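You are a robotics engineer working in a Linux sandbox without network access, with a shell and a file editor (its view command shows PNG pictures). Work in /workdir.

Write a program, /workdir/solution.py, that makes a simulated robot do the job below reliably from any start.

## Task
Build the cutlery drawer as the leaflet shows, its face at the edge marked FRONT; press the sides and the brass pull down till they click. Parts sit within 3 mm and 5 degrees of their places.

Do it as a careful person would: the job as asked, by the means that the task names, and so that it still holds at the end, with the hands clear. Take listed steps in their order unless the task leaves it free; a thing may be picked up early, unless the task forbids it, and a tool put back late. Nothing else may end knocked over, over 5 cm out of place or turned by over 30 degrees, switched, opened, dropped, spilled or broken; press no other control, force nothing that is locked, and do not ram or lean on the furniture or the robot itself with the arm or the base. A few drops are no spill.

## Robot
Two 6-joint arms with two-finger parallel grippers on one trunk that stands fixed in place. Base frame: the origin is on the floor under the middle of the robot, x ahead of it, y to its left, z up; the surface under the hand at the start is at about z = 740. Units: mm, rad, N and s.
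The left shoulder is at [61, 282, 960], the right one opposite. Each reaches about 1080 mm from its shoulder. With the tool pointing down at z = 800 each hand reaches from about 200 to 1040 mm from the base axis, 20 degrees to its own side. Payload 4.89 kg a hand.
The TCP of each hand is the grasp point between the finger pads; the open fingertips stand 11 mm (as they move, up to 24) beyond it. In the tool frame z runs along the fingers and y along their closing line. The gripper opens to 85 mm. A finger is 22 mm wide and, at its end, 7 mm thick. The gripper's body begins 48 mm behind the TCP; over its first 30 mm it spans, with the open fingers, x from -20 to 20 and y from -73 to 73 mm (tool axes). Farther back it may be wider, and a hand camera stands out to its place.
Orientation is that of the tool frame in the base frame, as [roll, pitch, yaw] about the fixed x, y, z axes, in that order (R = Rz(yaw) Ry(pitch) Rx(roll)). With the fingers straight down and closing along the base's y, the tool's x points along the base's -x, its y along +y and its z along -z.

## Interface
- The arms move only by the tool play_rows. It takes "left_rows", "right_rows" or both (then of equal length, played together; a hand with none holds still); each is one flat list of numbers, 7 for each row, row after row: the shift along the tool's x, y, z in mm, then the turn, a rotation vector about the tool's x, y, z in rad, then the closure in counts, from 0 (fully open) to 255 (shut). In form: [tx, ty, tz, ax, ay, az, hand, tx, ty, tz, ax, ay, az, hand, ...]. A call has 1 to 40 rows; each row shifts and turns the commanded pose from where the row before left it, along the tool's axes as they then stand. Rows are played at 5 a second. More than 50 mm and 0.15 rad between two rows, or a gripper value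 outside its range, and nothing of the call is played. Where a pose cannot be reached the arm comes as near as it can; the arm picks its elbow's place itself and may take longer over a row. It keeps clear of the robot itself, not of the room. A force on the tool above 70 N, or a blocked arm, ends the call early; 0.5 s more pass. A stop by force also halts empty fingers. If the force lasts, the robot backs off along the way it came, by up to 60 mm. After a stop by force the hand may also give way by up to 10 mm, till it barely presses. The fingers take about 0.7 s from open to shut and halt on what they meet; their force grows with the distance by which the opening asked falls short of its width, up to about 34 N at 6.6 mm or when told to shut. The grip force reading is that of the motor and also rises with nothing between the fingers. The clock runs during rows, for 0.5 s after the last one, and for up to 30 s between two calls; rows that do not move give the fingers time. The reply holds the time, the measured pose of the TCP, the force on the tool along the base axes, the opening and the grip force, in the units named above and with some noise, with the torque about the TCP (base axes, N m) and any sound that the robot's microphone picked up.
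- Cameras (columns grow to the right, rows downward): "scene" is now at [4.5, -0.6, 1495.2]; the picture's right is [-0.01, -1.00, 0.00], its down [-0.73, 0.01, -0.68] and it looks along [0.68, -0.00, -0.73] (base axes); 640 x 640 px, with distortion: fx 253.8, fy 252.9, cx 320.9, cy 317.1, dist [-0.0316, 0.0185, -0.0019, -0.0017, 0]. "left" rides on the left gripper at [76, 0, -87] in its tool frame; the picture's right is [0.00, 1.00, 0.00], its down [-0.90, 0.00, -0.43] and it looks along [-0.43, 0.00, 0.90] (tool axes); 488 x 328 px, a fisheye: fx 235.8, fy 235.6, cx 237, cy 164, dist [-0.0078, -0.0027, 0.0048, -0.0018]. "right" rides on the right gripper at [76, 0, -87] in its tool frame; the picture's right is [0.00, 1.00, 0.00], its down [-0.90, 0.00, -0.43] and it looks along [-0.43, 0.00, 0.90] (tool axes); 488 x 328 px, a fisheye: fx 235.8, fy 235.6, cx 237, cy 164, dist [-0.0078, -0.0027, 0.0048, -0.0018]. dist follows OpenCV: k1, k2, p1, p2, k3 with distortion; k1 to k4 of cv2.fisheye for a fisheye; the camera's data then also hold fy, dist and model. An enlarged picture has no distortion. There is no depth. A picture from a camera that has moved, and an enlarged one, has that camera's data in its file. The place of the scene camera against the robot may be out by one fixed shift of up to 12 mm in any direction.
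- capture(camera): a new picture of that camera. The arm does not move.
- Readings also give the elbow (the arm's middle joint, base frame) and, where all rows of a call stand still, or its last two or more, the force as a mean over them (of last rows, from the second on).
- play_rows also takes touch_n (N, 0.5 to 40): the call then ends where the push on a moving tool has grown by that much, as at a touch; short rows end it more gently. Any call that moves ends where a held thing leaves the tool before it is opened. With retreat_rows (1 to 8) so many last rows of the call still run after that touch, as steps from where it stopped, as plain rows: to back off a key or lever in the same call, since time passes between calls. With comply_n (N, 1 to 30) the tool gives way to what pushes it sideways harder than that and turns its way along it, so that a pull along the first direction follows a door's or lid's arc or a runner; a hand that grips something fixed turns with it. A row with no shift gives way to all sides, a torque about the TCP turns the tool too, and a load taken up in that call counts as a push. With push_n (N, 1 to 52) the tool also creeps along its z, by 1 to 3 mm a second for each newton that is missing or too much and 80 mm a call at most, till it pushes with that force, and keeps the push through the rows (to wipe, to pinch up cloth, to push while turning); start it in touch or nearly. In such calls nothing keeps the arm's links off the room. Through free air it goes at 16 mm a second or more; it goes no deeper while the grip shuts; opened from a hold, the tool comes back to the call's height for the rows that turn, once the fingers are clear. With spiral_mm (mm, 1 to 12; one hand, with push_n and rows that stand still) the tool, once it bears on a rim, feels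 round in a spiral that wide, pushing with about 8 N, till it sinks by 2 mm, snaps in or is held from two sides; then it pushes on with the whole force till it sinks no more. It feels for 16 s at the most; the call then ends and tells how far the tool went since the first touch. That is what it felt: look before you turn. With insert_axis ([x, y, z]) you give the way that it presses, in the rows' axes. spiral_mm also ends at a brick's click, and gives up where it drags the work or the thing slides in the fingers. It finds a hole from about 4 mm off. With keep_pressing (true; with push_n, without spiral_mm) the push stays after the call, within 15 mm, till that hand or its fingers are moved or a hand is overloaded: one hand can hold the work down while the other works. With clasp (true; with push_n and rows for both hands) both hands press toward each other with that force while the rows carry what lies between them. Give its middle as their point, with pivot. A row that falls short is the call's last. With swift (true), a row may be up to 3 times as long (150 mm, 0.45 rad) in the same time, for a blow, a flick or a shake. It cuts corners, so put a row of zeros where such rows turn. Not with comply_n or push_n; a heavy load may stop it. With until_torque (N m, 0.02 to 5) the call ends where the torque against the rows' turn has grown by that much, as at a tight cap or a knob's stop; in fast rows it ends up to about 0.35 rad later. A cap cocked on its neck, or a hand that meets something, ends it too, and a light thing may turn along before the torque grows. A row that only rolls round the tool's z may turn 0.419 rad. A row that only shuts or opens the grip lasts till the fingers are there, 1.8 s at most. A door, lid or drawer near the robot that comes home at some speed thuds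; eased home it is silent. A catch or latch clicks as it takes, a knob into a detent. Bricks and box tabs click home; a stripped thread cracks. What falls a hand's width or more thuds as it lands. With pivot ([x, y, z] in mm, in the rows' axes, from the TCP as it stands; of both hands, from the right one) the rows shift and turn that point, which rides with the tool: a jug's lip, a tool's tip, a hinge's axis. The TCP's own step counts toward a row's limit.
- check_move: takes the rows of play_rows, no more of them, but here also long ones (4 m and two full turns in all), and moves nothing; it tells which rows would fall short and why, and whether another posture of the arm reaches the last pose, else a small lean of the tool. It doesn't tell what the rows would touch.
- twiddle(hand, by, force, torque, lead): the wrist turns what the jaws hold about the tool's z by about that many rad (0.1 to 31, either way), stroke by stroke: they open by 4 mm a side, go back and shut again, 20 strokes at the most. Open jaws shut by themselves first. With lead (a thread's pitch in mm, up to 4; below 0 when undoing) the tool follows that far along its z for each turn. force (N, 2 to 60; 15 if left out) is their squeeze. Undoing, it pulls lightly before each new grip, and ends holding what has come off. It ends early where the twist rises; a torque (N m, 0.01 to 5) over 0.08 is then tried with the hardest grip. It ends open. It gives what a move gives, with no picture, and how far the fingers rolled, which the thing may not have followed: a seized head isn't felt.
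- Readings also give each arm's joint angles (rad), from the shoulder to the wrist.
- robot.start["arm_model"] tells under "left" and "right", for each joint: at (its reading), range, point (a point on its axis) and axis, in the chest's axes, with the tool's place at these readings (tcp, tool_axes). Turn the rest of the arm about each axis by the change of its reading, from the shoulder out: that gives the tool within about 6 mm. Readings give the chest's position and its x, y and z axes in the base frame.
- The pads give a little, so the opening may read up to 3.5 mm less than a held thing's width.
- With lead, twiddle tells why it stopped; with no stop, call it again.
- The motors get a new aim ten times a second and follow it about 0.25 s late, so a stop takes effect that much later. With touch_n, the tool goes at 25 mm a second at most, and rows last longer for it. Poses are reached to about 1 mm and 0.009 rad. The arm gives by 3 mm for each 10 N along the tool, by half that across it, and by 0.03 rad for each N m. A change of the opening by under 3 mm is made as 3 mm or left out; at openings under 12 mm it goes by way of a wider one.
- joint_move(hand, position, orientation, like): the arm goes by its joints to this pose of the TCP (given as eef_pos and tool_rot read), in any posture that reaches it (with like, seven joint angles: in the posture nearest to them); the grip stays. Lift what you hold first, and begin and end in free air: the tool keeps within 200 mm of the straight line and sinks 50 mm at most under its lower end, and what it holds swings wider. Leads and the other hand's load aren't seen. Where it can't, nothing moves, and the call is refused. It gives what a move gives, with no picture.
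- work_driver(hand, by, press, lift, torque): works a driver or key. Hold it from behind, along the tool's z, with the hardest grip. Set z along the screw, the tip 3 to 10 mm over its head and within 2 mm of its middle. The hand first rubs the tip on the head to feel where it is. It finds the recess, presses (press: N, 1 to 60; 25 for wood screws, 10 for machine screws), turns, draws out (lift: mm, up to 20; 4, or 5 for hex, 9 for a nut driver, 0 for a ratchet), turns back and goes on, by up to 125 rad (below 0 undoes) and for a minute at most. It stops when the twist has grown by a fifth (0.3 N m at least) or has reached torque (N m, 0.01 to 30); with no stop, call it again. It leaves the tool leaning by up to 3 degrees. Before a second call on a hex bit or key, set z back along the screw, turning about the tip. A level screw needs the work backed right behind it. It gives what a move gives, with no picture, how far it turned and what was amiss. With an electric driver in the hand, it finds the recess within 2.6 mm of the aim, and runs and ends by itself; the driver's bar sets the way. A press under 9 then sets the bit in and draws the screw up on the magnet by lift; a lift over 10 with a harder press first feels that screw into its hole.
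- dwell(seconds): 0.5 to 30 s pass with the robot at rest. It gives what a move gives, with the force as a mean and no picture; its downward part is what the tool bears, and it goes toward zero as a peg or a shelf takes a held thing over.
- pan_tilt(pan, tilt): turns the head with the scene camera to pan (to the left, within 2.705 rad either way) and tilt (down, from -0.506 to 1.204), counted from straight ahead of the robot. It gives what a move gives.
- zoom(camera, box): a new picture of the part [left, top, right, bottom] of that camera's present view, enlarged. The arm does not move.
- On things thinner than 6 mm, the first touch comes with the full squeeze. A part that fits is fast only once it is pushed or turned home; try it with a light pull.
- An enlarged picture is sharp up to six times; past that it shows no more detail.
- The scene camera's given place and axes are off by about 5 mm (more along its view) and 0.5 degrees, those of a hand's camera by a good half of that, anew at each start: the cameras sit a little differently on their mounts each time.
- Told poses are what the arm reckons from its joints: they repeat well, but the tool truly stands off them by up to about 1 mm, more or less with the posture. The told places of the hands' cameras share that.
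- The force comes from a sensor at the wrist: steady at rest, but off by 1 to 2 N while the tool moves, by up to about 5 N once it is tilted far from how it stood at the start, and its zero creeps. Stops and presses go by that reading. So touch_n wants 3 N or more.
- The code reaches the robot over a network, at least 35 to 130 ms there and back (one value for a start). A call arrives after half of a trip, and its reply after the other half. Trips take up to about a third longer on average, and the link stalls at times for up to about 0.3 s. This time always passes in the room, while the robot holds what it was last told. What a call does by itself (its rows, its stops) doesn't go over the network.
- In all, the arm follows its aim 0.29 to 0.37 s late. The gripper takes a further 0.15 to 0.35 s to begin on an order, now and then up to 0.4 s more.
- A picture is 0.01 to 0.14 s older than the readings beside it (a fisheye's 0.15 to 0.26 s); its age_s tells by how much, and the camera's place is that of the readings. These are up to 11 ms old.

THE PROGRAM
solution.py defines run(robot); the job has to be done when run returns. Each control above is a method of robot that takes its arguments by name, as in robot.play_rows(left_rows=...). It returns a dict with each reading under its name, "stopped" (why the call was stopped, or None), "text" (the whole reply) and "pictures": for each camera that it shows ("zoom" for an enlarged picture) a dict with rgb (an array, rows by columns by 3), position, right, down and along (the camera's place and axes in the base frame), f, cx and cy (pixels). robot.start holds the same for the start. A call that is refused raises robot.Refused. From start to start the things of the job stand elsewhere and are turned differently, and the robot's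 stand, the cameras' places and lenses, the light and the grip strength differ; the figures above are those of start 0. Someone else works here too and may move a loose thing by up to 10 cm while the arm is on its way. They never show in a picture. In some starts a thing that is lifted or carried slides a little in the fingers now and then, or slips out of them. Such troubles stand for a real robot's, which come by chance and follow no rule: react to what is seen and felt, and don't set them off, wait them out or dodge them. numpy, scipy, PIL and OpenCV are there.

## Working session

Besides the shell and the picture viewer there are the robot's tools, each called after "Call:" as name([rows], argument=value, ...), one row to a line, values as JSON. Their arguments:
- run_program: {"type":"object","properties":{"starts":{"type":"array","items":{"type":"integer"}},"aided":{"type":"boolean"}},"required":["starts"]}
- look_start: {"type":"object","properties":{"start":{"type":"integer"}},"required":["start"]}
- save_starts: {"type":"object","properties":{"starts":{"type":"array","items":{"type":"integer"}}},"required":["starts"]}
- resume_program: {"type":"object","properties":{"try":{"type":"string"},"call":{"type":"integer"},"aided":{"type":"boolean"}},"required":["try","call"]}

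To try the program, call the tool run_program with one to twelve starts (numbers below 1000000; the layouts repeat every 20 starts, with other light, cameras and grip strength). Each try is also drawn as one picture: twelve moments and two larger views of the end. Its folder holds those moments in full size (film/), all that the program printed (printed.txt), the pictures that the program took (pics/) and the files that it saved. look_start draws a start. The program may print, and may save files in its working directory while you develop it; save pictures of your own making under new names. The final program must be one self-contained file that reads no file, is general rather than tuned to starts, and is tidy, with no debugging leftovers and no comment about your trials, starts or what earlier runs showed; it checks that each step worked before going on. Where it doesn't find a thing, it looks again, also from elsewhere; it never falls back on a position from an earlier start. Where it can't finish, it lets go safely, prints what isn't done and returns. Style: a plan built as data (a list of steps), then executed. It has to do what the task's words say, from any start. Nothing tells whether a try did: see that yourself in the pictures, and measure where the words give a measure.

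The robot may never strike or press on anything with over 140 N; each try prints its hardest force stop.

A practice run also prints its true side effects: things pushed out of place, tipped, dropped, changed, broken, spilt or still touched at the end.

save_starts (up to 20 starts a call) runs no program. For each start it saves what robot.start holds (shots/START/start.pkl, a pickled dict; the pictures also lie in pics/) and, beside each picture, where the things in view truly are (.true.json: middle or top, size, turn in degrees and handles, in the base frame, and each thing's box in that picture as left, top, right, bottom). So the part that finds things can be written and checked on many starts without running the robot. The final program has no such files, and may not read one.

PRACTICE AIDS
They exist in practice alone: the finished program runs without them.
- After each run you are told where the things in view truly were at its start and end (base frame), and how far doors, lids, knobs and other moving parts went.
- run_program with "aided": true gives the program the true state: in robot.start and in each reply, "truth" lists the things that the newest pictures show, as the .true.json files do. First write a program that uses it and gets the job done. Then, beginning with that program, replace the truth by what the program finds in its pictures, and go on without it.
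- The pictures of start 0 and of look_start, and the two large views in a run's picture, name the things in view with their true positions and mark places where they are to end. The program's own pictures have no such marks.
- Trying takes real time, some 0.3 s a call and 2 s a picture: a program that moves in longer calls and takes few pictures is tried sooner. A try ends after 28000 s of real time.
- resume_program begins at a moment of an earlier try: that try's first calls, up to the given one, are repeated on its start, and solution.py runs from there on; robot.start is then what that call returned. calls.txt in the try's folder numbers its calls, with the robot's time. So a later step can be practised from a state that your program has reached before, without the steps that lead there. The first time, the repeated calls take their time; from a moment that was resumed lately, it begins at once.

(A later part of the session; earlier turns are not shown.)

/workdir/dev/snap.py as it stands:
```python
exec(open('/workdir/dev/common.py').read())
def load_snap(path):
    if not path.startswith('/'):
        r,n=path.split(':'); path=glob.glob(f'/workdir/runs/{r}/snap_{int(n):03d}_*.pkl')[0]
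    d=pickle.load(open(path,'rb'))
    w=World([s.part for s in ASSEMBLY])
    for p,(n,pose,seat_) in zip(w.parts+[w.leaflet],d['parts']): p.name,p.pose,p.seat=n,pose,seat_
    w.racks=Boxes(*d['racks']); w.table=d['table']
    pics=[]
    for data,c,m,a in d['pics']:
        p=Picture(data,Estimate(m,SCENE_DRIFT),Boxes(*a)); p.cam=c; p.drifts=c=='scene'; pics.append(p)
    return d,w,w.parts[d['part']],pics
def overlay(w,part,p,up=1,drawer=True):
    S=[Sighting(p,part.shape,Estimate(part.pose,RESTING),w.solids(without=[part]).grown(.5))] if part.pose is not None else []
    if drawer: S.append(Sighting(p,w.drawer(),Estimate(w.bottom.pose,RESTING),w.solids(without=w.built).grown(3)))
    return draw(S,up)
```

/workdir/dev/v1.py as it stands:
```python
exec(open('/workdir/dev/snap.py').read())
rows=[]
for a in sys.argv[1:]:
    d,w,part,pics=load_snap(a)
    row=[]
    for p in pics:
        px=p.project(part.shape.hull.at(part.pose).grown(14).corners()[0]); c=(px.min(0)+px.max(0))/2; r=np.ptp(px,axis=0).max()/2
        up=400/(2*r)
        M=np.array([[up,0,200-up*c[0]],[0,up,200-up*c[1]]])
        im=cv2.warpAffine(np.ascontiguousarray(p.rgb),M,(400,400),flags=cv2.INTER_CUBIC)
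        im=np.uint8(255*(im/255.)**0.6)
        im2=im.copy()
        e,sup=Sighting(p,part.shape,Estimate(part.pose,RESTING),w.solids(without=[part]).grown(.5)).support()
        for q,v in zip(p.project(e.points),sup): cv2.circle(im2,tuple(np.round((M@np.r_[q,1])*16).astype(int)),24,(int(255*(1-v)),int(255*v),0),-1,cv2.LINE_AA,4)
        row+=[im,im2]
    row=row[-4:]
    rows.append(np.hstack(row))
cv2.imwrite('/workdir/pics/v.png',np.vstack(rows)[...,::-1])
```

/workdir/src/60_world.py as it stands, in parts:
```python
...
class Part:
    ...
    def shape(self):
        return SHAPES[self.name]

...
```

View /workdir/pics/v.png

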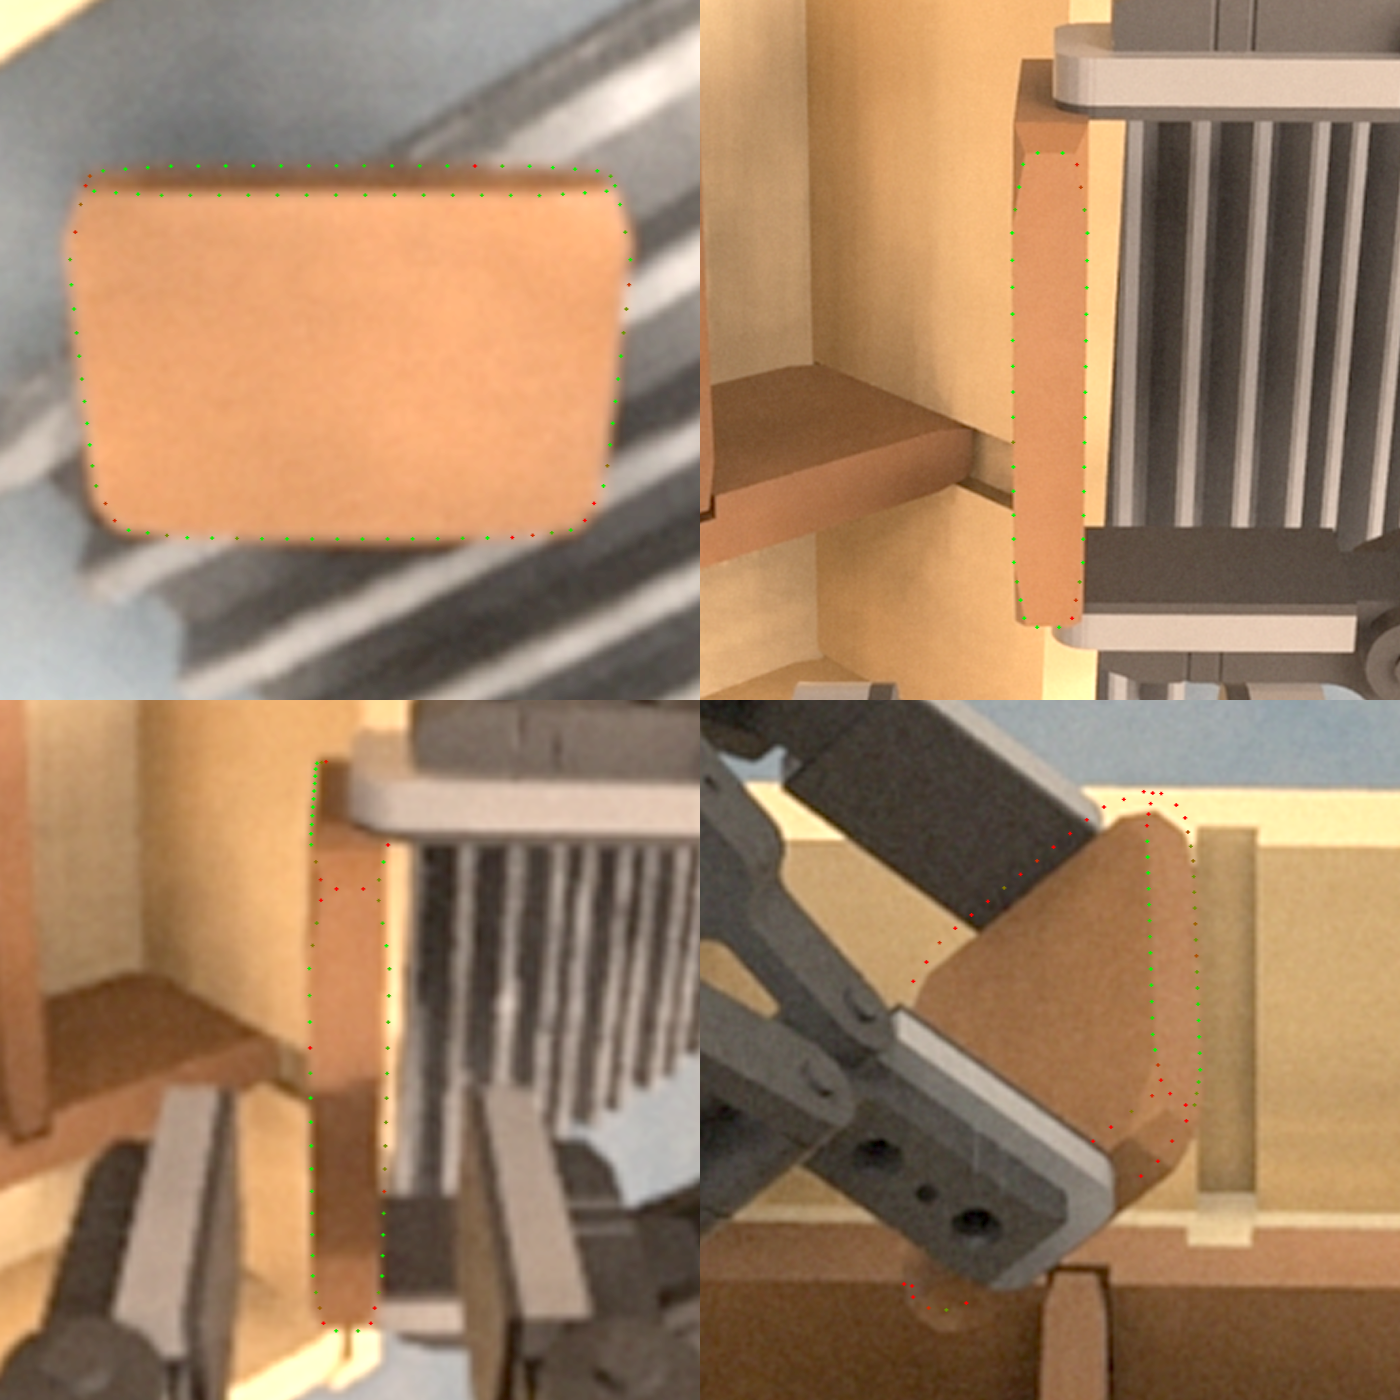

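```bash
cd /workdir; export OMP_NUM_THREADS=1 OPENBLAS_NUM_THREADS=1; for s in 50 54; do awk '/insert left long/{f=1} /short divider/{f=0} f' runs/015_start$s/log.txt | grep -vE "drawer 0|confirm|secure|inspect|build_in|pick|transfer" | sed -E 's/ +/ /g; s/\[ /[/g; s/-0\. /0 /g; s/ 0\. / 0 /g' | cut -c1-130; echo; done; python3 - <<'E'
exec(open('/workdir/dev/snap.py').read())
for a in ('015_start47:331','015_start50:395'):
    d,w,part,pics=load_snap(a)
    print([t for t in d['truth'] if t['name']=='short divider' and t['centre'][2]>800])
E
```

```text
[380s #208 cpu64] insert left long divider 
 part 0.47 [-0.4 0 -5.6 0 49.9 -0.1] err [-1.6 -0.1 -6.4 3.7 51.6 -5.2] drawer [-0.9 -0.5 1.4] err [-0.5 0.2 0 ]
 part 0.54 [0.7 0 4.4 0 -23.5 0 ] err [-0.2 -0.6 -1.7 1.5 -23.9 -3.3] drawer [-0.2 0.1 0.3] err [-0.7 0.3 0 ]
 part 0.48 [0.9 0 1. 0 -42.3 0 ] err [0.5 0.3 -0.7 3.5 -38.2 -5.3] drawer [0.2 0.1 -0.2] err [-0.5 0.4 0 ]
 part 0.49 [-0.6 0 -3.2 0 54.7 0 ] err [-0.5 0.1 -3.7 6.7 56.5 -5.4] drawer [-0.1 -0.3 0 ] err [-0.6 0.2 0 ]
 part 0.47 [-0.7 0 -5.6 0 49.4 -0.1] err [-0.9 0 -9.3 1.4 47.9 5. ] drawer [0.3 0.4 0.4] err [-0.3 0.6 0 ]
 rim 68 force [0.5 -0.1 0.1] [0.02 0.06 0.01] None
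 rim 45 force [-0.2 -0.2 4.5] [0.04 -0.35 0.01] None
 short 42.5
 part 0.59 [2.4 0 4.7 0 -96.1 0 ] err [2. -0.5 -5.5 7.8 -97.2 5.2] drawer [-0.3 -0.3 -0.7] err [-0.6 0.3 0 ]
 part 0.54 [0. 0 -0.5 0 -1. -0.1] err [2.3 0.3 -6.1 1.6 -5.2 4.9] drawer [0.2 0.1 0.5] err [-0.4 0.4 0 ]
 rim 68 force [0.2 0.3 0.1] [-0.03 0.02 0.01] None
 rim 45 force [0.1 -0.2 0.1] [0.04 0.02 0.01] None
 short -1.3
 part 0.70 [0.2 0.4 -0.5 3.2 8.4 -2.3] err [-0.2 0.7 0 3.2 8.4 7.1] drawer [0.5 0.1 -1.2] err [0.1 0.5 0 ]
 off [0.3 0.5 -0.5 3.2 8.4 -2.1]
[449s #260 cpu69] insert left long divider 
 part 0.38 [0 0 0.6 0 -2.3 -0.1] err [-0.2 -0.7 -0.2 5.6 0.4 -7.3] drawer [-0.5 -0.1 -0.3] err [-0.3 0.4 0 ]
 part 0.39 [0.1 0 -5.9 0 4. 0 ] err [-0.6 -0.6 -6.4 5.6 -3.7 -7.3] drawer [0.2 -0.1 0 ] err [-0.1 0.3 0.1]
 part 0.44 [1.2 0 -4.3 0 -35. 0 ] err [-1.9 -0.2 -10.6 5.7 33.3 -7.2] drawer [0.1 0 -0.1] err [0 0.3 0 ]
 part 0.44 [0.3 0 -4.4 0 -5.9 0 ] err [-2. 0.2 -14.5 3.7 11.2 -7.3] drawer [0.2 -0.3 -0.3] err [0.2 0 0.2]
 part 0.43 [-1.2 0 1.9 0 41.2 0 ] err [-0.4 0 -12.5 1.5 -38. -7.3] drawer [-0.4 0.3 0.2] err [-0.1 0.3 0 ]
 rim 68 force [0.3 -0.3 0 ] [0.04 0.03 0.02] None
 rim 45 force [0.5 -0.7 0 ] [0.02 0.02 -0.02] None
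 short -3.1
 part 0.79 [0.1 -0.3 -0.2 2.6 -3.3 -1.3] err [-0.1 0.6 0.3 -2.6 3.3 8. ] drawer [0.6 0.1 1.3] err [0.5 0.4 0 ]
 off [0.2 -0.1 -0.3 2.6 -3.3 -2.1]
[498s #299 cpu73] insert left long divider 
 part 0.46 [-1.4 0 2.3 0 61.4 0 ] err [-1.6 -0.2 0.3 -0.4 62.4 -6.2] drawer [-0.8 0 -2.5] err [-0.3 0.4 -0.1]
 part 0.49 [-0.1 0 2.7 0 -1.5 0 ] err [-1.5 -0.7 4. 1.6 -4.2 -7.1] drawer [0.2 0 -0.3] err [-0.1 0.3 -0.1]
 part 0.60 [0.1 0 -4.5 0 -14.7 0.1] err [-1.9 -0.5 -1. 1.6 -18.9 -7. ] drawer [-0.1 0.1 0.2] err [-0.2 0.5 -0.1]
 part 0.53 [-2.3 0 0 0 147.2 0 ] err [-4.5 -0.7 -0.7 4.2 147.3 -6.7] drawer [0.1 -0.1 -0.1] err [-0.1 0.3 -0.1]
 part 0.41 [-1.1 0 -0.3 0 57.7 0 ] err [-5.2 -0.3 -2.4 1. 60. -9. ] drawer [0.5 0.2 0.2] err [0.3 0.5 -0.1]
 rim 68 force [0.8 -0.5 0.9] [0.09 0.09 0.04] None
 rim 45 force [-0.6 -0.5 4.6] [0.14 -0.28 0.05] None
 short 42.9
 part 0.53 [3.4 0 0.4 0 -205. 0.1] err [-1.6 0.3 -1.8 2.8 -206. -7.5] drawer [-0.4 -0.4 -0.4] err [-0.1 0.1 -0.1]
 part 0.52 [-0.8 0 1.1 0 51.3 0.1] err [-3. -0.3 -0.2 1.9 53.3 -6.9] drawer [-0.1 0.1 0.3] err [-0.2 0.2 0 ]
 part 0.52 [1.1 0 1.1 0 -75.9 0 ] err [-0.9 0 0.5 -2.7 -78.6 -7.2] drawer [0.2 -0.1 0 ] err [0 0.1 -0.1]
 part 0.61 [-0.1 0 0.4 0 4.2 0 ] err [-1.1 -0.2 0.6 3.8 5.5 -7. ] drawer [0. 0.2 0 ] err [0 0.3 -0.1]
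 rim 68 force [-1.1 -0.5 1.3] [0.09 -0.03 0.01] None
 short 60.1
 part 0.48 [-0.1 0 2.2 0 1.3 0 ] err [-1.9 -0.2 2.8 3.9 3.8 -6.9] drawer [0. -0.6 -1.3] err [0. -0.4 -0.2]
 part 0.48 [0.1 0 0.7 0 -6.5 0 ] err [-2. -0.4 3.8 -7.3 -11.7 1.3] drawer [0.2 0.1 0.2] err [0.2 -0.2 -0.1]
 rim 68 force [-0.8 -0.4 2. ] [0.09 -0.2 0.03] None
 rim 45 force [-1. 0.2 4.8] [0.07 -0.36 0.07] None
 short 43.9
SETBACK the long divider doesn't go in
[576s #353 cpu92] get_clear
[577s #354 cpu92] insert left long divider 
 part 0.50 [0.7 0 0.6 0 -86.1 0.1] err [-0.8 -0.5 3.1 3.5 -88.8 -7.1] drawer [-0.1 -0.1 -0.3] err [0.2 0.7 -0.1]
 part 0.60 [0.7 0 -3.3 0 -106.8 0 ] err [0.4 -0.5 -0.5 1.4 -105.6 -9.1] drawer [0 0.4 0.4] err [0.1 1.1 -0.1]
 part 0.58 [-0.2 0 -1.7 0 17. 0 ] err [0.5 0.2 -1.8 1. 21.4 -9.1] drawer [-0.1 -0.2 0.3] err [0. 0.9 -0.1]
 part 0.57 [0.4 0 1.4 0 -53.2 0 ] err [0.7 0.1 -1.1 -0.5 -52.8 -7.9] drawer [-0.2 -0.2 0.1] err [-0.1 0.7 -0.1]
 part 0.61 [-0.2 0 0.5 0 -3.6 0 ] err [0.1 0.1 0.1 3.8 -7.4 -9.8] drawer [0.1 0.2 0.2] err [0 0.9 0 ]
 rim 68 force [-0.5 0.3 -0.5] [-0.03 -0.05 0.03] None
 rim 45 force [-0.5 -0.3 -0.1] [0. -0.07 -0.01] None
 short -0.5
 part 0.74 [-0.3 0 0.8 -0.8 -10.2 -0.1] err [-0.1 0.4 1.3 -0.8 -10.2 7.6] drawer [0.4 0.1 0.2] err [0.4 0 -0.2]
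 off [-0.1 0.2 1. -0.8 -10.2 0.2]

[460s #243 cpu108] insert left long divider 
 part 0.69 [0.8 0 0.6 0 -68.9 0 ] err [1. 0.9 -0.3 3.5 -65.9 -3.8] drawer [-0.1 -0.6 -0.2] err [-0.4 -0.2 -0.1]
 part 0.69 [-1.1 0 0.3 0 70.5 0 ] err [0.1 0.7 0.4 3.7 68.6 -3.7] drawer [0.2 -0.2 -0.5] err [-0.2 -0.3 -0.1]
 part 0.71 [-0.2 0 -1.2 0 21.6 0.1] err [-0.3 0.8 -0.9 3.6 24.2 -3.5] drawer [-0.3 0.1 0 ] err [-0.4 -0.3 -0.1]
 part 0.75 [-0.1 0 -2.5 0 18.4 0.1] err [-1.3 0 -3.9 5.5 20.6 9.1] drawer [0.2 0.3 -0.1] err [-0.2 0 -0.1]
 part 0.72 [0.1 0 0.3 0 -6.5 0.1] err [-0.8 -0.3 -2.8 -0.5 -6.9 9. ] drawer [0.2 -0.2 0.3] err [0 -0.2 -0.1]
 rim 68 force [0.2 -0.2 0.5] [0.04 0.06 0.02] None
 rim 45 force [0.1 -1.1 -0.1] [0.16 0.05 0.04] None
 short -1.1
 part 0.80 [-0.3 0.5 0.1 0.3 -0.6 -1.9] err [-1.2 0.2 0.6 0.3 -0.6 9.7] drawer [-0.6 0.2 1.5] err [-0.6 0 -0.1]
 off [-0.2 0.4 0.2 0.3 -0.6 -1.8]
[506s #279 cpu112] insert left long divider 
 part 0.66 [-0.8 0 -1.9 0 47.3 0 ] err [-2.9 0.3 -2.6 -3.4 46. -5.8] drawer [0.2 0 -1.5] err [-0.3 0 0 ]
 part 0.64 [0.3 0 -1.6 0 -16.7 0 ] err [-2.5 0 -1.3 -1.6 -18.8 -5.8] drawer [0 -0.4 0.2] err [-0.4 -0.4 0 ]
 part 0.64 [0.1 0 -0.6 0 0.9 0 ] err [-1.6 0.3 -1.5 -1.5 -0.8 -5.8] drawer [-0.1 0.3 0.2] err [-0.5 -0.1 -0.1]
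 rim 68 force [0. -0.4 0.2] [0.07 0.01 0.02] None
 rim 45 force [-0.1 -0.6 0.3] [0.07 0.01 0.05] None
 short 31.8
 part 0.63 [0.6 0 -4.2 0 -18.1 0 ] err [-1.7 0.4 -5.8 -1.6 -19. -4.8] drawer [0.1 0.1 -0.1] err [-0.3 0 -0.1]
 part 0.63 [0.7 0 1.5 0 -21.4 0 ] err [-0.6 0.2 -4.8 -1.6 -23.4 -4.8] drawer [0. 0.3 -0.2] err [-0.3 0.3 -0.1]
 part 0.65 [-0.4 0 -1.1 0 18.9 0 ] err [-1.7 0 -5.7 -1.4 18.5 -4.8] drawer [0. 0.2 0.3] err [-0.3 0.5 -0.1]
 part 0.62 [0.6 0 1. 0 -19.9 0 ] err [-0.5 -0.1 -4.8 -1.5 -18.4 -5.9] drawer [0. -0.2 -0.1] err [-0.2 0.4 -0.1]
 part 0.66 [0.3 0 0.9 0 -10.2 0 ] err [-0.8 0.3 -4.1 -1.5 -9.6 -5.8] drawer [-0.3 0 0 ] err [-0.6 0.4 -0.1]
 rim 68 force [0.6 -0.5 0.2] [0.07 0.12 0.01] None
 rim 45 force [0.6 -0.7 -0.2] [0.13 0.09 -0.01] None
 short -1.0
 part 0.77 [0 0 -0.7 -0.6 -4.6 1.8] err [0.1 0.8 -0.2 -0.7 -4.6 -5.6] drawer [0. 0 0.5] err [-0.6 0.3 -0.1]
 off [0.3 -0.1 -0.5 -0.6 -4.6 1.1]
[578s #334 cpu118] insert left long divider 
 part 0.69 [0.3 0 -9.2 0 -32.1 0 ] err [-1.6 0.5 -0.3 5.5 33.8 6.8] drawer [0.3 -0.3 -0.6] err [-0.3 0 0 ]
 part 0.69 [-0.1 0 0.3 0 1. 0 ] err [-1.4 0 -0.4 6.5 2.8 8.9] drawer [0 0.2 0.1] err [-0.3 0.2 -0.1]
 rim 68 force [-0.3 -0.7 -0.4] [0.1 -0.03 0 ] None
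 rim 45 force [-1.3 -0.7 1.5] [0. 0.05 0.03] None
 short 32.5
 part 0.69 [-1.6 0 -1.3 0 69.5 0 ] err [-0.6 0.4 -1.9 7.2 -69.7 -8.7] drawer [-0.1 0.1 0.9] err [-0.3 -0.7 -0.1]
 part 0.68 [-0.5 0 0.5 0 9.6 0.1] err [-0.7 0.5 -1.3 -3.7 -8.3 -8.4] drawer [0.2 -0.2 0.1] err [-0.2 -0.8 0 ]
 part 0.72 [-0.3 0 0.2 0 6.3 0.1] err [-0.5 0.6 -1. -3.8 -5.6 -8.3] drawer [-0.1 0.2 -0.3] err [-0.2 -0.7 0 ]
 rim 68 force [0.7 -0.5 -0.1] [0.06 0.13 -0.02] None
 rim 45 force [0.9 -0.7 0.5] [0.13 0.08 -0.02] None
 short -1.2
 part 0.74 [-0.1 0.3 1.2 -4.3 2.1 0.4] err [0.7 0.4 1.7 4.3 -2.1 10.5] drawer [0.1 -0.2 -0.8] err [-0.1 -0.8 -0.1]
 off [-0.5 0.2 1.3 -4.3 2.1 0.3]

[{'name': 'short divider', 'centre': [704.0, 113.0, 847.0], 'size': [60.0, 8.0, 45.0], 'yaw': 1.0, 'tilt': 3, 'foot_top_z': [823.0, 871.0]}]
[{'name': 'short divider', 'centre': [559.0, -29.0, 868.0], 'size': [60.0, 8.0, 45.0], 'yaw': 4.0, 'tilt': 0, 'foot_top_z': [846.0, 891.0]}]
```

```bash
cd /workdir; for s in 47 50 51 54; do awk '/insert /{n=$5" "$6" "$7} /secure/{n=""} n!="" && n!~/(long|short)/ && /part 0|rim|short /{print n": "$0}' runs/015_start$s/log.txt | grep -v " rim " | sed -E 's/ +/ /g; s/\[ /[/g; s/-0\. /0 /g; s/ 0\. / 0 /g; s/ drawer \[.*//; s/^(left|right) //' | cut -c1-100 | awk -F: '{if($1!=p)printf "\n%s:",$1; p=$1; printf "%s;",$2}' | sed -E 's/part //g; s/ err \[([^ ]+) ([^ ]+) ([^ ]+) [^]]*\]/ e(\1 \2 \3)/g' ; done
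```

```text
left side: 0.74 [0.9 0 -0.1 0 -3. 0.1] e(0.6 0 0.7); 0.79 [0.2 0 0.2 0 -0.8 0.1] e(0.6 0.1 0.6); short 2.4;
right side: 0.77 [-0.3 0 0.2 0 5.1 0.2] e(-0.9 0.1 0.3); 0.74 [0. 0 -0.6 0 0.3 0.1] e(0 0.3 0.2); short 1.6;
inner front: 0.67 [0.4 0 -1.2 0 -0.7 -0.1] e(-0.7 -0.7 0.3); 0.70 [0.2 0 -0.4 0 -1.2 -0.1] e(-0.2 -0.2 0.6); short -0.3;
back : 0.73 [0.6 0 -1.9 -0.1 -1.7 0 ] e(0.2 0.4 0); 0.66 [0.4 0 0.5 -0.1 -0.5 0 ] e(0.6 -0.1 0.2); short 0.7;
cross divider: 0.72 [0 0 -0.2 0 2.6 0 ] e(-0.1 0 -0.5); 0.63 [0.1 0 -0.1 0 -1.4 0.1] e(0. -0.2 -0.5); short -0.3;
face : 0.70 [0.3 0 -1.7 -0.2 -3.1 0 ] e(0.6 -0.4 -0.1); 0.70 [-0.5 0 -0.1 -0.1 1.5 -0.1] e(0.9 0.5 -0.3); short -0.4;
pull : 0.69 [0.2 0 -0.2 0 -13.2 0 ] e(-0.2 0 0.9); 0.66 [-0.2 0 -5.9 0 18.6 0 ] e(0 -0.3 1.1); 0.67 [-0.2 0 -0.9 0 28.6 0 ] e(-0.4 -0.6 0.1); 0.70 [0.1 0 0.2 0 0.1 0 ] e(0. -0.5 0.1); short 0.8;
till : 0.81 [0 0.1 -0.1 4.1 0.2 0.4] e(-0.3 -0.1 0.1); 0.82 [0 -0.2 0.5 0.6 0.1 0.3] e(-0.7 -0.4 -0.4); short 0.0;
left side: 0.75 [0.5 0 -0.3 -0.1 -0.7 0.2] e(0.9 0.1 -0.2); 0.72 [-0.2 0 0.4 -0.1 0.3 0.2] e(0.7 0.1 -0.4); short 1.7;
right side: 0.69 [-0.1 0 -2.1 0 6.5 0.2] e(-1.7 0.4 -1.2); 0.73 [0.1 0 0.7 0 1. 0.2] e(-1.3 0.3 -0.8); short 0.5;
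inner front: 0.82 [1.1 0 -1.2 0.1 -5.5 0 ] e(0.8 0 -0.2); 0.82 [0.5 0 -0.4 0.1 0.9 0 ] e(1. -0.1 -0.6); short -0.6;
back : 0.80 [1.3 0 -1.9 -0.1 -0.7 0 ] e(-0.5 0.2 -0.9); 0.80 [0.6 0 -0.3 -0.1 1. 0 ] e(0. 0.7 -0.8); short -0.9;
cross divider: 0.76 [1.1 0 -0.8 -0.1 -3.1 0 ] e(0.9 0.1 -0.1); 0.81 [0.5 0 0.2 -0.1 0.8 0 ] e(1.1 0.4 -0.6); short -0.3;
left side: 0.81 [0.3 0 -0.2 0 -2.6 0.2] e(-0.3 -0.5 1.9); 0.83 [0.3 0 0 0.1 -4.3 0.2] e(-0.1 -0.3 1.5); short 3.1;
right side: 0.78 [0.6 0 -0.9 0 4.9 0.1] e(0. 0 0.7); 0.73 [0.2 0 -0.2 0 -1.4 0.1] e(0.7 0 -0.2); short 1.4;
inner front: 0.58 [-0.1 0 0 0 2.7 0 ] e(-0.3 -0.2 0.8); 0.59 [-0.1 0 -0.5 -0.1 -4. 0 ] e(-0.4 -0.9 0.6); short 0.5;
back : 0.74 [0.3 0 0 -0.1 -0.4 0 ] e(-0.3 0.5 0.6); 0.74 [0.1 0 0. -0.1 0.2 -0.1] e(0.3 0 0.8); short 0.9;
cross divider: 0.68 [0.9 0 0.6 0 -1.2 -0.1] e(0.2 0.1 1.); 0.69 [0.3 0 -0.3 0 -1.1 -0.1] e(0.4 0.3 0.3); short 0.2;
face : 0.64 [0.1 0 0.1 -0.2 -1.7 0.2] e(0.2 0.5 0.1); 0.71 [0.1 0 0 -0.3 -0.1 0.2] e(0.2 0.2 -0.3); short -0.0;
pull : 0.70 [-0.6 0 -0.8 0 45.1 0 ] e(0.3 -0.3 0.5); 0.68 [0.1 0 -0.4 0 -18.7 0 ] e(0.6 -0.4 0.3); short 0.3;
till : 0.84 [0 -0.3 -0.9 -3.1 -0.1 0 ] e(-0.1 1.8 -0.6); 0.83 [0 -0.3 0 -3.6 0 0.1] e(-0.4 1.1 -0.7); short -0.7;
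left side: 0.85 [-0.5 0 0.1 -0.1 5.9 -0.2] e(-0.7 0.6 0.7); 0.85 [0.2 0 -0.7 0 -4.7 -0.1] e(-1.2 0.6 0.3); 0.86 [-0.3 0 0.8 -0.1 2.7 -0.1] e(-1.2 0.5 0.7); 0.85 [0.3 0 0.4 0 -3.5 -0.1] e(-1.3 0.4 1.3); short 2.5;
right side: 0.81 [-0.1 0 -0.9 -0.1 2.4 0 ] e(0.3 0.1 -0.4); 0.83 [0.1 0 0.2 -0.1 0.1 0 ] e(0.1 0.6 -0.6); 0.85 [0 0 -0.2 -0.1 -1.2 0 ] e(0.3 0.5 -0.7); short 0.8;
inner front: 0.87 [0.4 0 -0.4 -0.1 -1.3 0 ] e(-0.8 0.2 -0.3); 0.84 [0.1 0 -0.3 -0.1 -0.3 0 ] e(-0.4 -0.5 -0.4); short -0.1;
back : 0.80 [0.3 0 -0.2 0.1 -1.5 0.1] e(-0.7 0.1 0.1); 0.77 [-0.1 0 0.5 0.1 1.3 0.1] e(-1. -0.1 0.4); short 0.8;
cross divider: 0.71 [0.3 0 -3.2 0 60.6 0.1] e(-1.1 0.2 0.1); 0.71 [0.1 0 -0.1 0 -1. 0.1] e(-0.2 0.3 0); short -0.0;
face : 0.73 [-0.1 0 -0.5 0.1 0.9 0 ] e(-0.9 -0.8 -0.5); 0.69 [0.2 0 -0.5 0.1 -1.2 0 ] e(-0.8 -0.6 -0.3); short -0.8;
pull : 0.63 [0.6 0 0.6 0 17.2 0 ] e(-0.9 0.2 0.2); 0.66 [0.2 0 -0.3 0 -2.6 0 ] e(-0.5 0.3 -0.8); short 0.6;
till : 0.81 [0. 0.4 -6.1 4.6 0 0.1] e(0. -0.3 -0.4); 0.84 [0. -0.2 0.1 1.2 0 0.1] e(-0.4 -0.6 0); short -0.4;
```

```bash
cd /workdir; awk '/build_in face/{f=1} /pick  face/{f=1} f' runs/015_start47/log.txt | sed -E 's/ +/ /g; s/\[ /[/g; s/-0\. /0 /g; s/ 0\. / 0 /g' | cut -c1-150 | head -42; grep -h "  drawer 0" runs/015_start*/log.txt | sort | uniq -c | awk '{printf "%s:%s ",$3,$1}'
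```

```text
[847s #539 cpu158] pick face
 confirm [1.7 0.8 0 -4.3 2.8 1.7] err [0.7 -0.3 1.9 -0.3 0.7 2.6]
 confirm [0 0.2 -0.1 -0.1 1. -1. ] err [0.7 -0.2 1.7 -0.4 1.8 1.6]
transfer right 2.8830982252591055
[870s #550 cpu158] insert right face 
 drawer 0.64
 part 0.70 [0.3 0 -1.7 -0.2 -3.1 0 ] err [0.6 -0.4 -0.1 1.4 -1.3 -5.2] drawer [0 0.6 -0.1] err [0.2 -0.1 -0.1]
 drawer 0.65
 part 0.70 [-0.5 0 -0.1 -0.1 1.5 -0.1] err [0.9 0.5 -0.3 -0.9 -1.9 -5.3] drawer [0.1 -0.2 -0.2] err [0.3 -0.3 0 ]
 rim 77 force [0.6 0 -0.1] [0. 0.12 -0.01] None
 rim 20 force [0.3 -0.4 0.2] [0.03 0.08 -0.02] None
 short -0.4
[900s #566 cpu162] secure face face
[900s #566 cpu162] inspect face 
 drawer 0.65
 part 0.82 [0. 0 -0.8 21.6 -1.6 -1.3] err [0.5 0.2 -0.8 21.6 -1.5 6.9] drawer [0.1 0.2 0.2] err [0.4 0 0 ]
 off [-0.2 0 -0.8 21.6 -1.6 -1.9]
[902s #569 cpu164] pick pull
 confirm [0.3 0.3 0.7 3.1 -3.9 10.6] err [-0.1 -0.8 -0.1 0.1 1. 5.9]
 confirm [0.2 -0.1 1. -1. -1.6 2.6] err [0.1 -0.9 0.9 -0.9 -0.6 8.6]
transfer left 0.33041578903612073
[924s #582 cpu164] insert left pull 
 drawer 0.50
 part 0.69 [0.2 0 -0.2 0 -13.2 0 ] err [-0.2 0 0.9 -4.6 -10.8 -5.6] drawer [-1. -1.6 -0.1] err [-0.6 -1.6 0 ]
 drawer 0.47
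SETBACK the drawer isn't where it was
[933s #589 cpu167] get_clear
 drawer 0.65
[940s #592 cpu167] pick pull
transfer left 0.3399856418577081
[940s #592 cpu167] insert left pull 
 drawer 0.48
 part 0.66 [-0.2 0 -5.9 0 18.6 0 ] err [0 -0.3 1.1 1.5 23.8 8.8] drawer [-0.2 -0.9 0.5] err [-0.6 -1.5 0 ]
 drawer 0.50
 part 0.67 [-0.2 0 -0.9 0 28.6 0 ] err [-0.4 -0.6 0.1 1.4 32.4 8.9] drawer [0.1 -0.2 -0.6] err [-0.6 -1.7 0 ]
 drawer 0.48
 part 0.70 [0.1 0 0.2 0 0.1 0 ] err [0. -0.5 0.1 0.5 8.5 8.8] drawer [0 0.1 0.1] err [-0.6 -1.6 0 ]
 rim 16 force [-0.5 0.8 -0.6] [-0.08 -0.07 0.01] None
 short 0.8
[965s #610 cpu173] secure pull pull
[965s #610 cpu173] press pull 
 call 614 play_rows | | heard snap
0.47:1 0.48:2 0.50:2 0.51:3 0.53:1 0.54:1 0.55:4 0.57:4 0.58:9 0.59:7 0.60:4 0.61:2 0.62:1 0.63:8 0.64:7 0.65:13 0.66:13 0.67:27 0.68:42 0.69:37 0.70:39 0.71:27 0.72:28 0.73:20 0.74:18 0.75:20 0.76:8 0.77:11 0.78:10 0.79:6 0.80:5 0.81:5 0.82:3 0.83:2 0.85:5 0.86:13 0.87:6 0.88:4 0.89:12 0.90:8 0.91:4 0.92:2 0.93:3 
```

View /workdir/runs/015_start47/film.png

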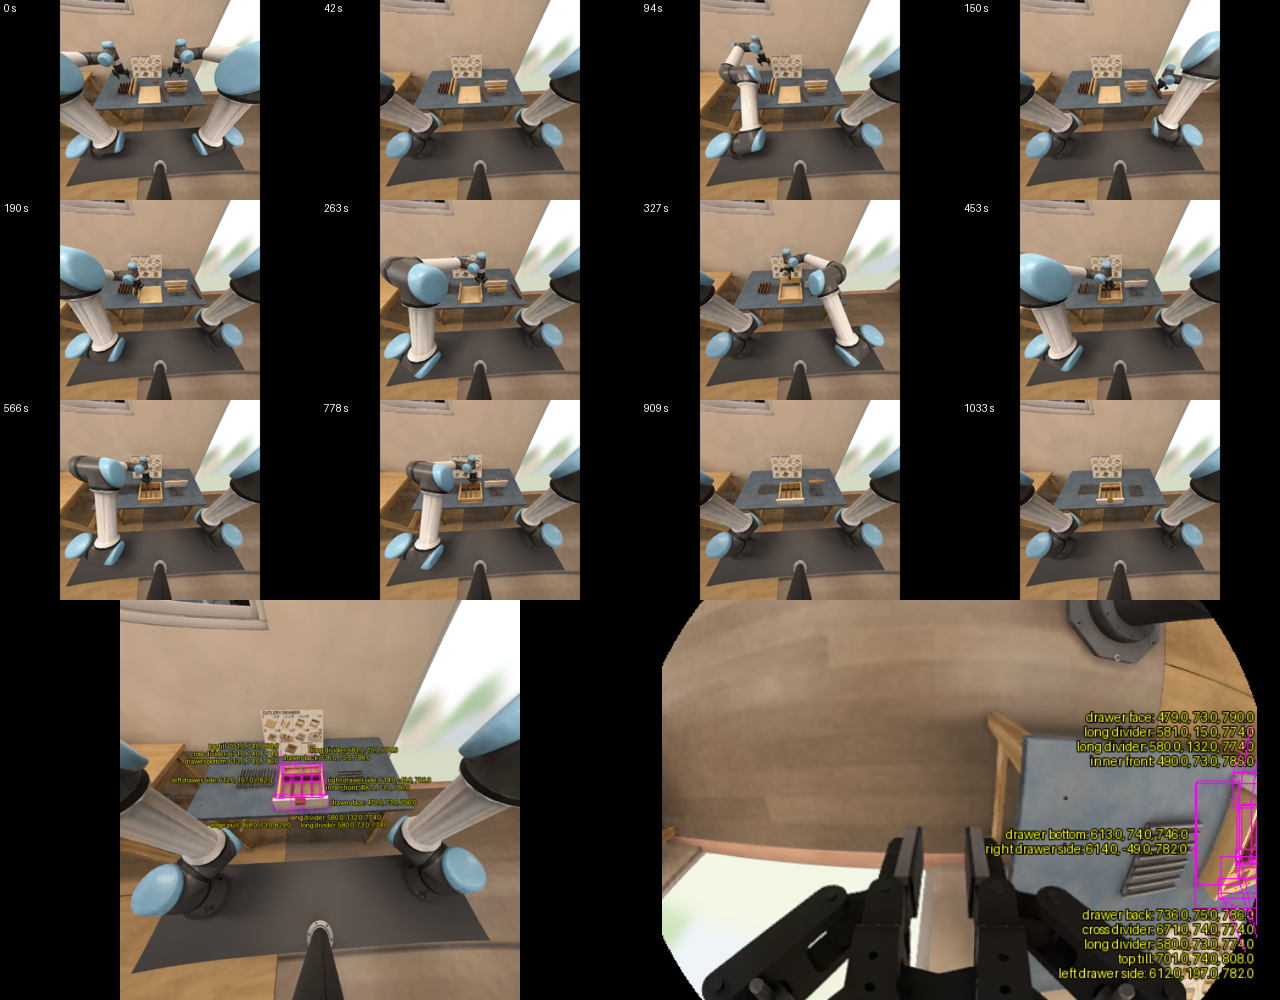

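```bash
cd /workdir; for s in 015_start47 015_start51 015_start54 014_start56; do awk '/inspect /{n=$5$6} /  off /{print n,$0}' runs/$s/log.txt | sed -E 's/ +/ /g; s/\[ /[/g; s/-0\. /0 /g; s/ 0\. / 0 /g; s/off //' | tr '\n' ';'; echo; done; python3 dev/v1.py 015_start47:586 2>&1 | tail -1; ls runs/015_start47/snap_58*; python3 - <<'E'
exec(open('/workdir/dev/snap.py').read())
d,w,part,pics=load_snap(sorted(glob.glob('/workdir/runs/015_start47/snap_6*'))[0])
ims=[cv2.resize(overlay(w,part,p,2),None,fx=f,fy=f,interpolation=cv2.INTER_AREA) for p in pics for f in [656/2/p.rgb.shape[0]]]
cv2.imwrite('/workdir/pics/v.png',np.hstack(ims)[...,::-1])
E
```

```text
leftside [-1.5 0.3 2.1 -1.4 2.5 1.4];rightside [-0.2 -0.4 1.3 -1.7 -2.3 0.5];innerfront [0.1 -0.4 0.1 -0.3 -2. -1.7];back [0.4 -0.1 0.2 -0.7 -0.4 2. ];crossdivider [-0.1 0.5 -0.4 2.3 -0.5 1. ];longdivider [0.2 -0.4 1. -2.9 0 -0.3];longdivider [0 -0.5 -0.2 -4.3 -10.3 5.3];longdivider [0.1 -0.4 -0.2 1. -5.4 4.6];shortdivider [0.5 0 0.4 -3.5 -0.1 1.8];shortdivider [0.2 -0.4 0.1 2.9 -0.4 1.6];face [-0.2 0 -0.8 21.6 -1.6 -1.9];pull [0 -0.3 -0.2 -3.9 3.9 0 ];till [0 -0.6 -0.9 1.5 0.2 0.8];
leftside [0.3 0.2 0.5 4. -1.6 -1. ];rightside [-0.5 -1. 1.2 -2.1 -0.1 0.8];innerfront [0.6 0.2 -0.1 -0.2 -0.2 -1.4];back [0.4 -0.8 0.9 1.3 -1.7 -1.4];crossdivider [0.3 -0.1 0.4 3.6 -2.5 -1.9];longdivider [-0.6 -0.5 0.9 4.2 -4. 5.8];longdivider [-0.2 0.2 -0.3 -0.8 -8.7 0.3];longdivider [-0.1 0.2 -0.6 -3.1 0.5 1.1];shortdivider [0.1 0.4 0.1 -5. 5.6 3.1];shortdivider [-0.2 0.4 0.3 0.4 -4.9 3.9];face [-0.2 1.1 -0.3 2.4 0.2 -0.3];pull [0.1 0.2 -1.1 -20.5 0.5 -0.4];till [0.1 -0.2 -1.1 -0.3 -1.3 8.7];
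leftside [0 -0.3 0.7 3.2 -0.1 3.3];rightside [-0.6 -0.5 1.1 -2.5 0.8 -0.5];innerfront [0.1 0.2 0.1 0.3 -0.4 -1.1];back [0.2 -0.1 0.2 0.2 -0.4 -2.1];crossdivider [0.4 0 0.1 5.1 -0.7 -2.6];longdivider [-0.2 0.4 0.2 0.3 -0.6 -1.8];longdivider [0.3 -0.1 -0.5 -0.6 -4.6 1.1];longdivider [-0.5 0.2 1.3 -4.3 2.1 0.3];shortdivider [0 0.5 0 -1.4 -0.9 0 ];shortdivider [-0.3 -0.1 0.4 1.8 1.8 1. ];face [0.5 0 -0.8 22.2 -0.4 -2.4];pull [0. -1. -1. -3.8 3.7 -4.2];till [0.6 0.2 -0.5 -0.3 -1.4 0.1];

runs/015_start47/snap_586_measure.pkl
```

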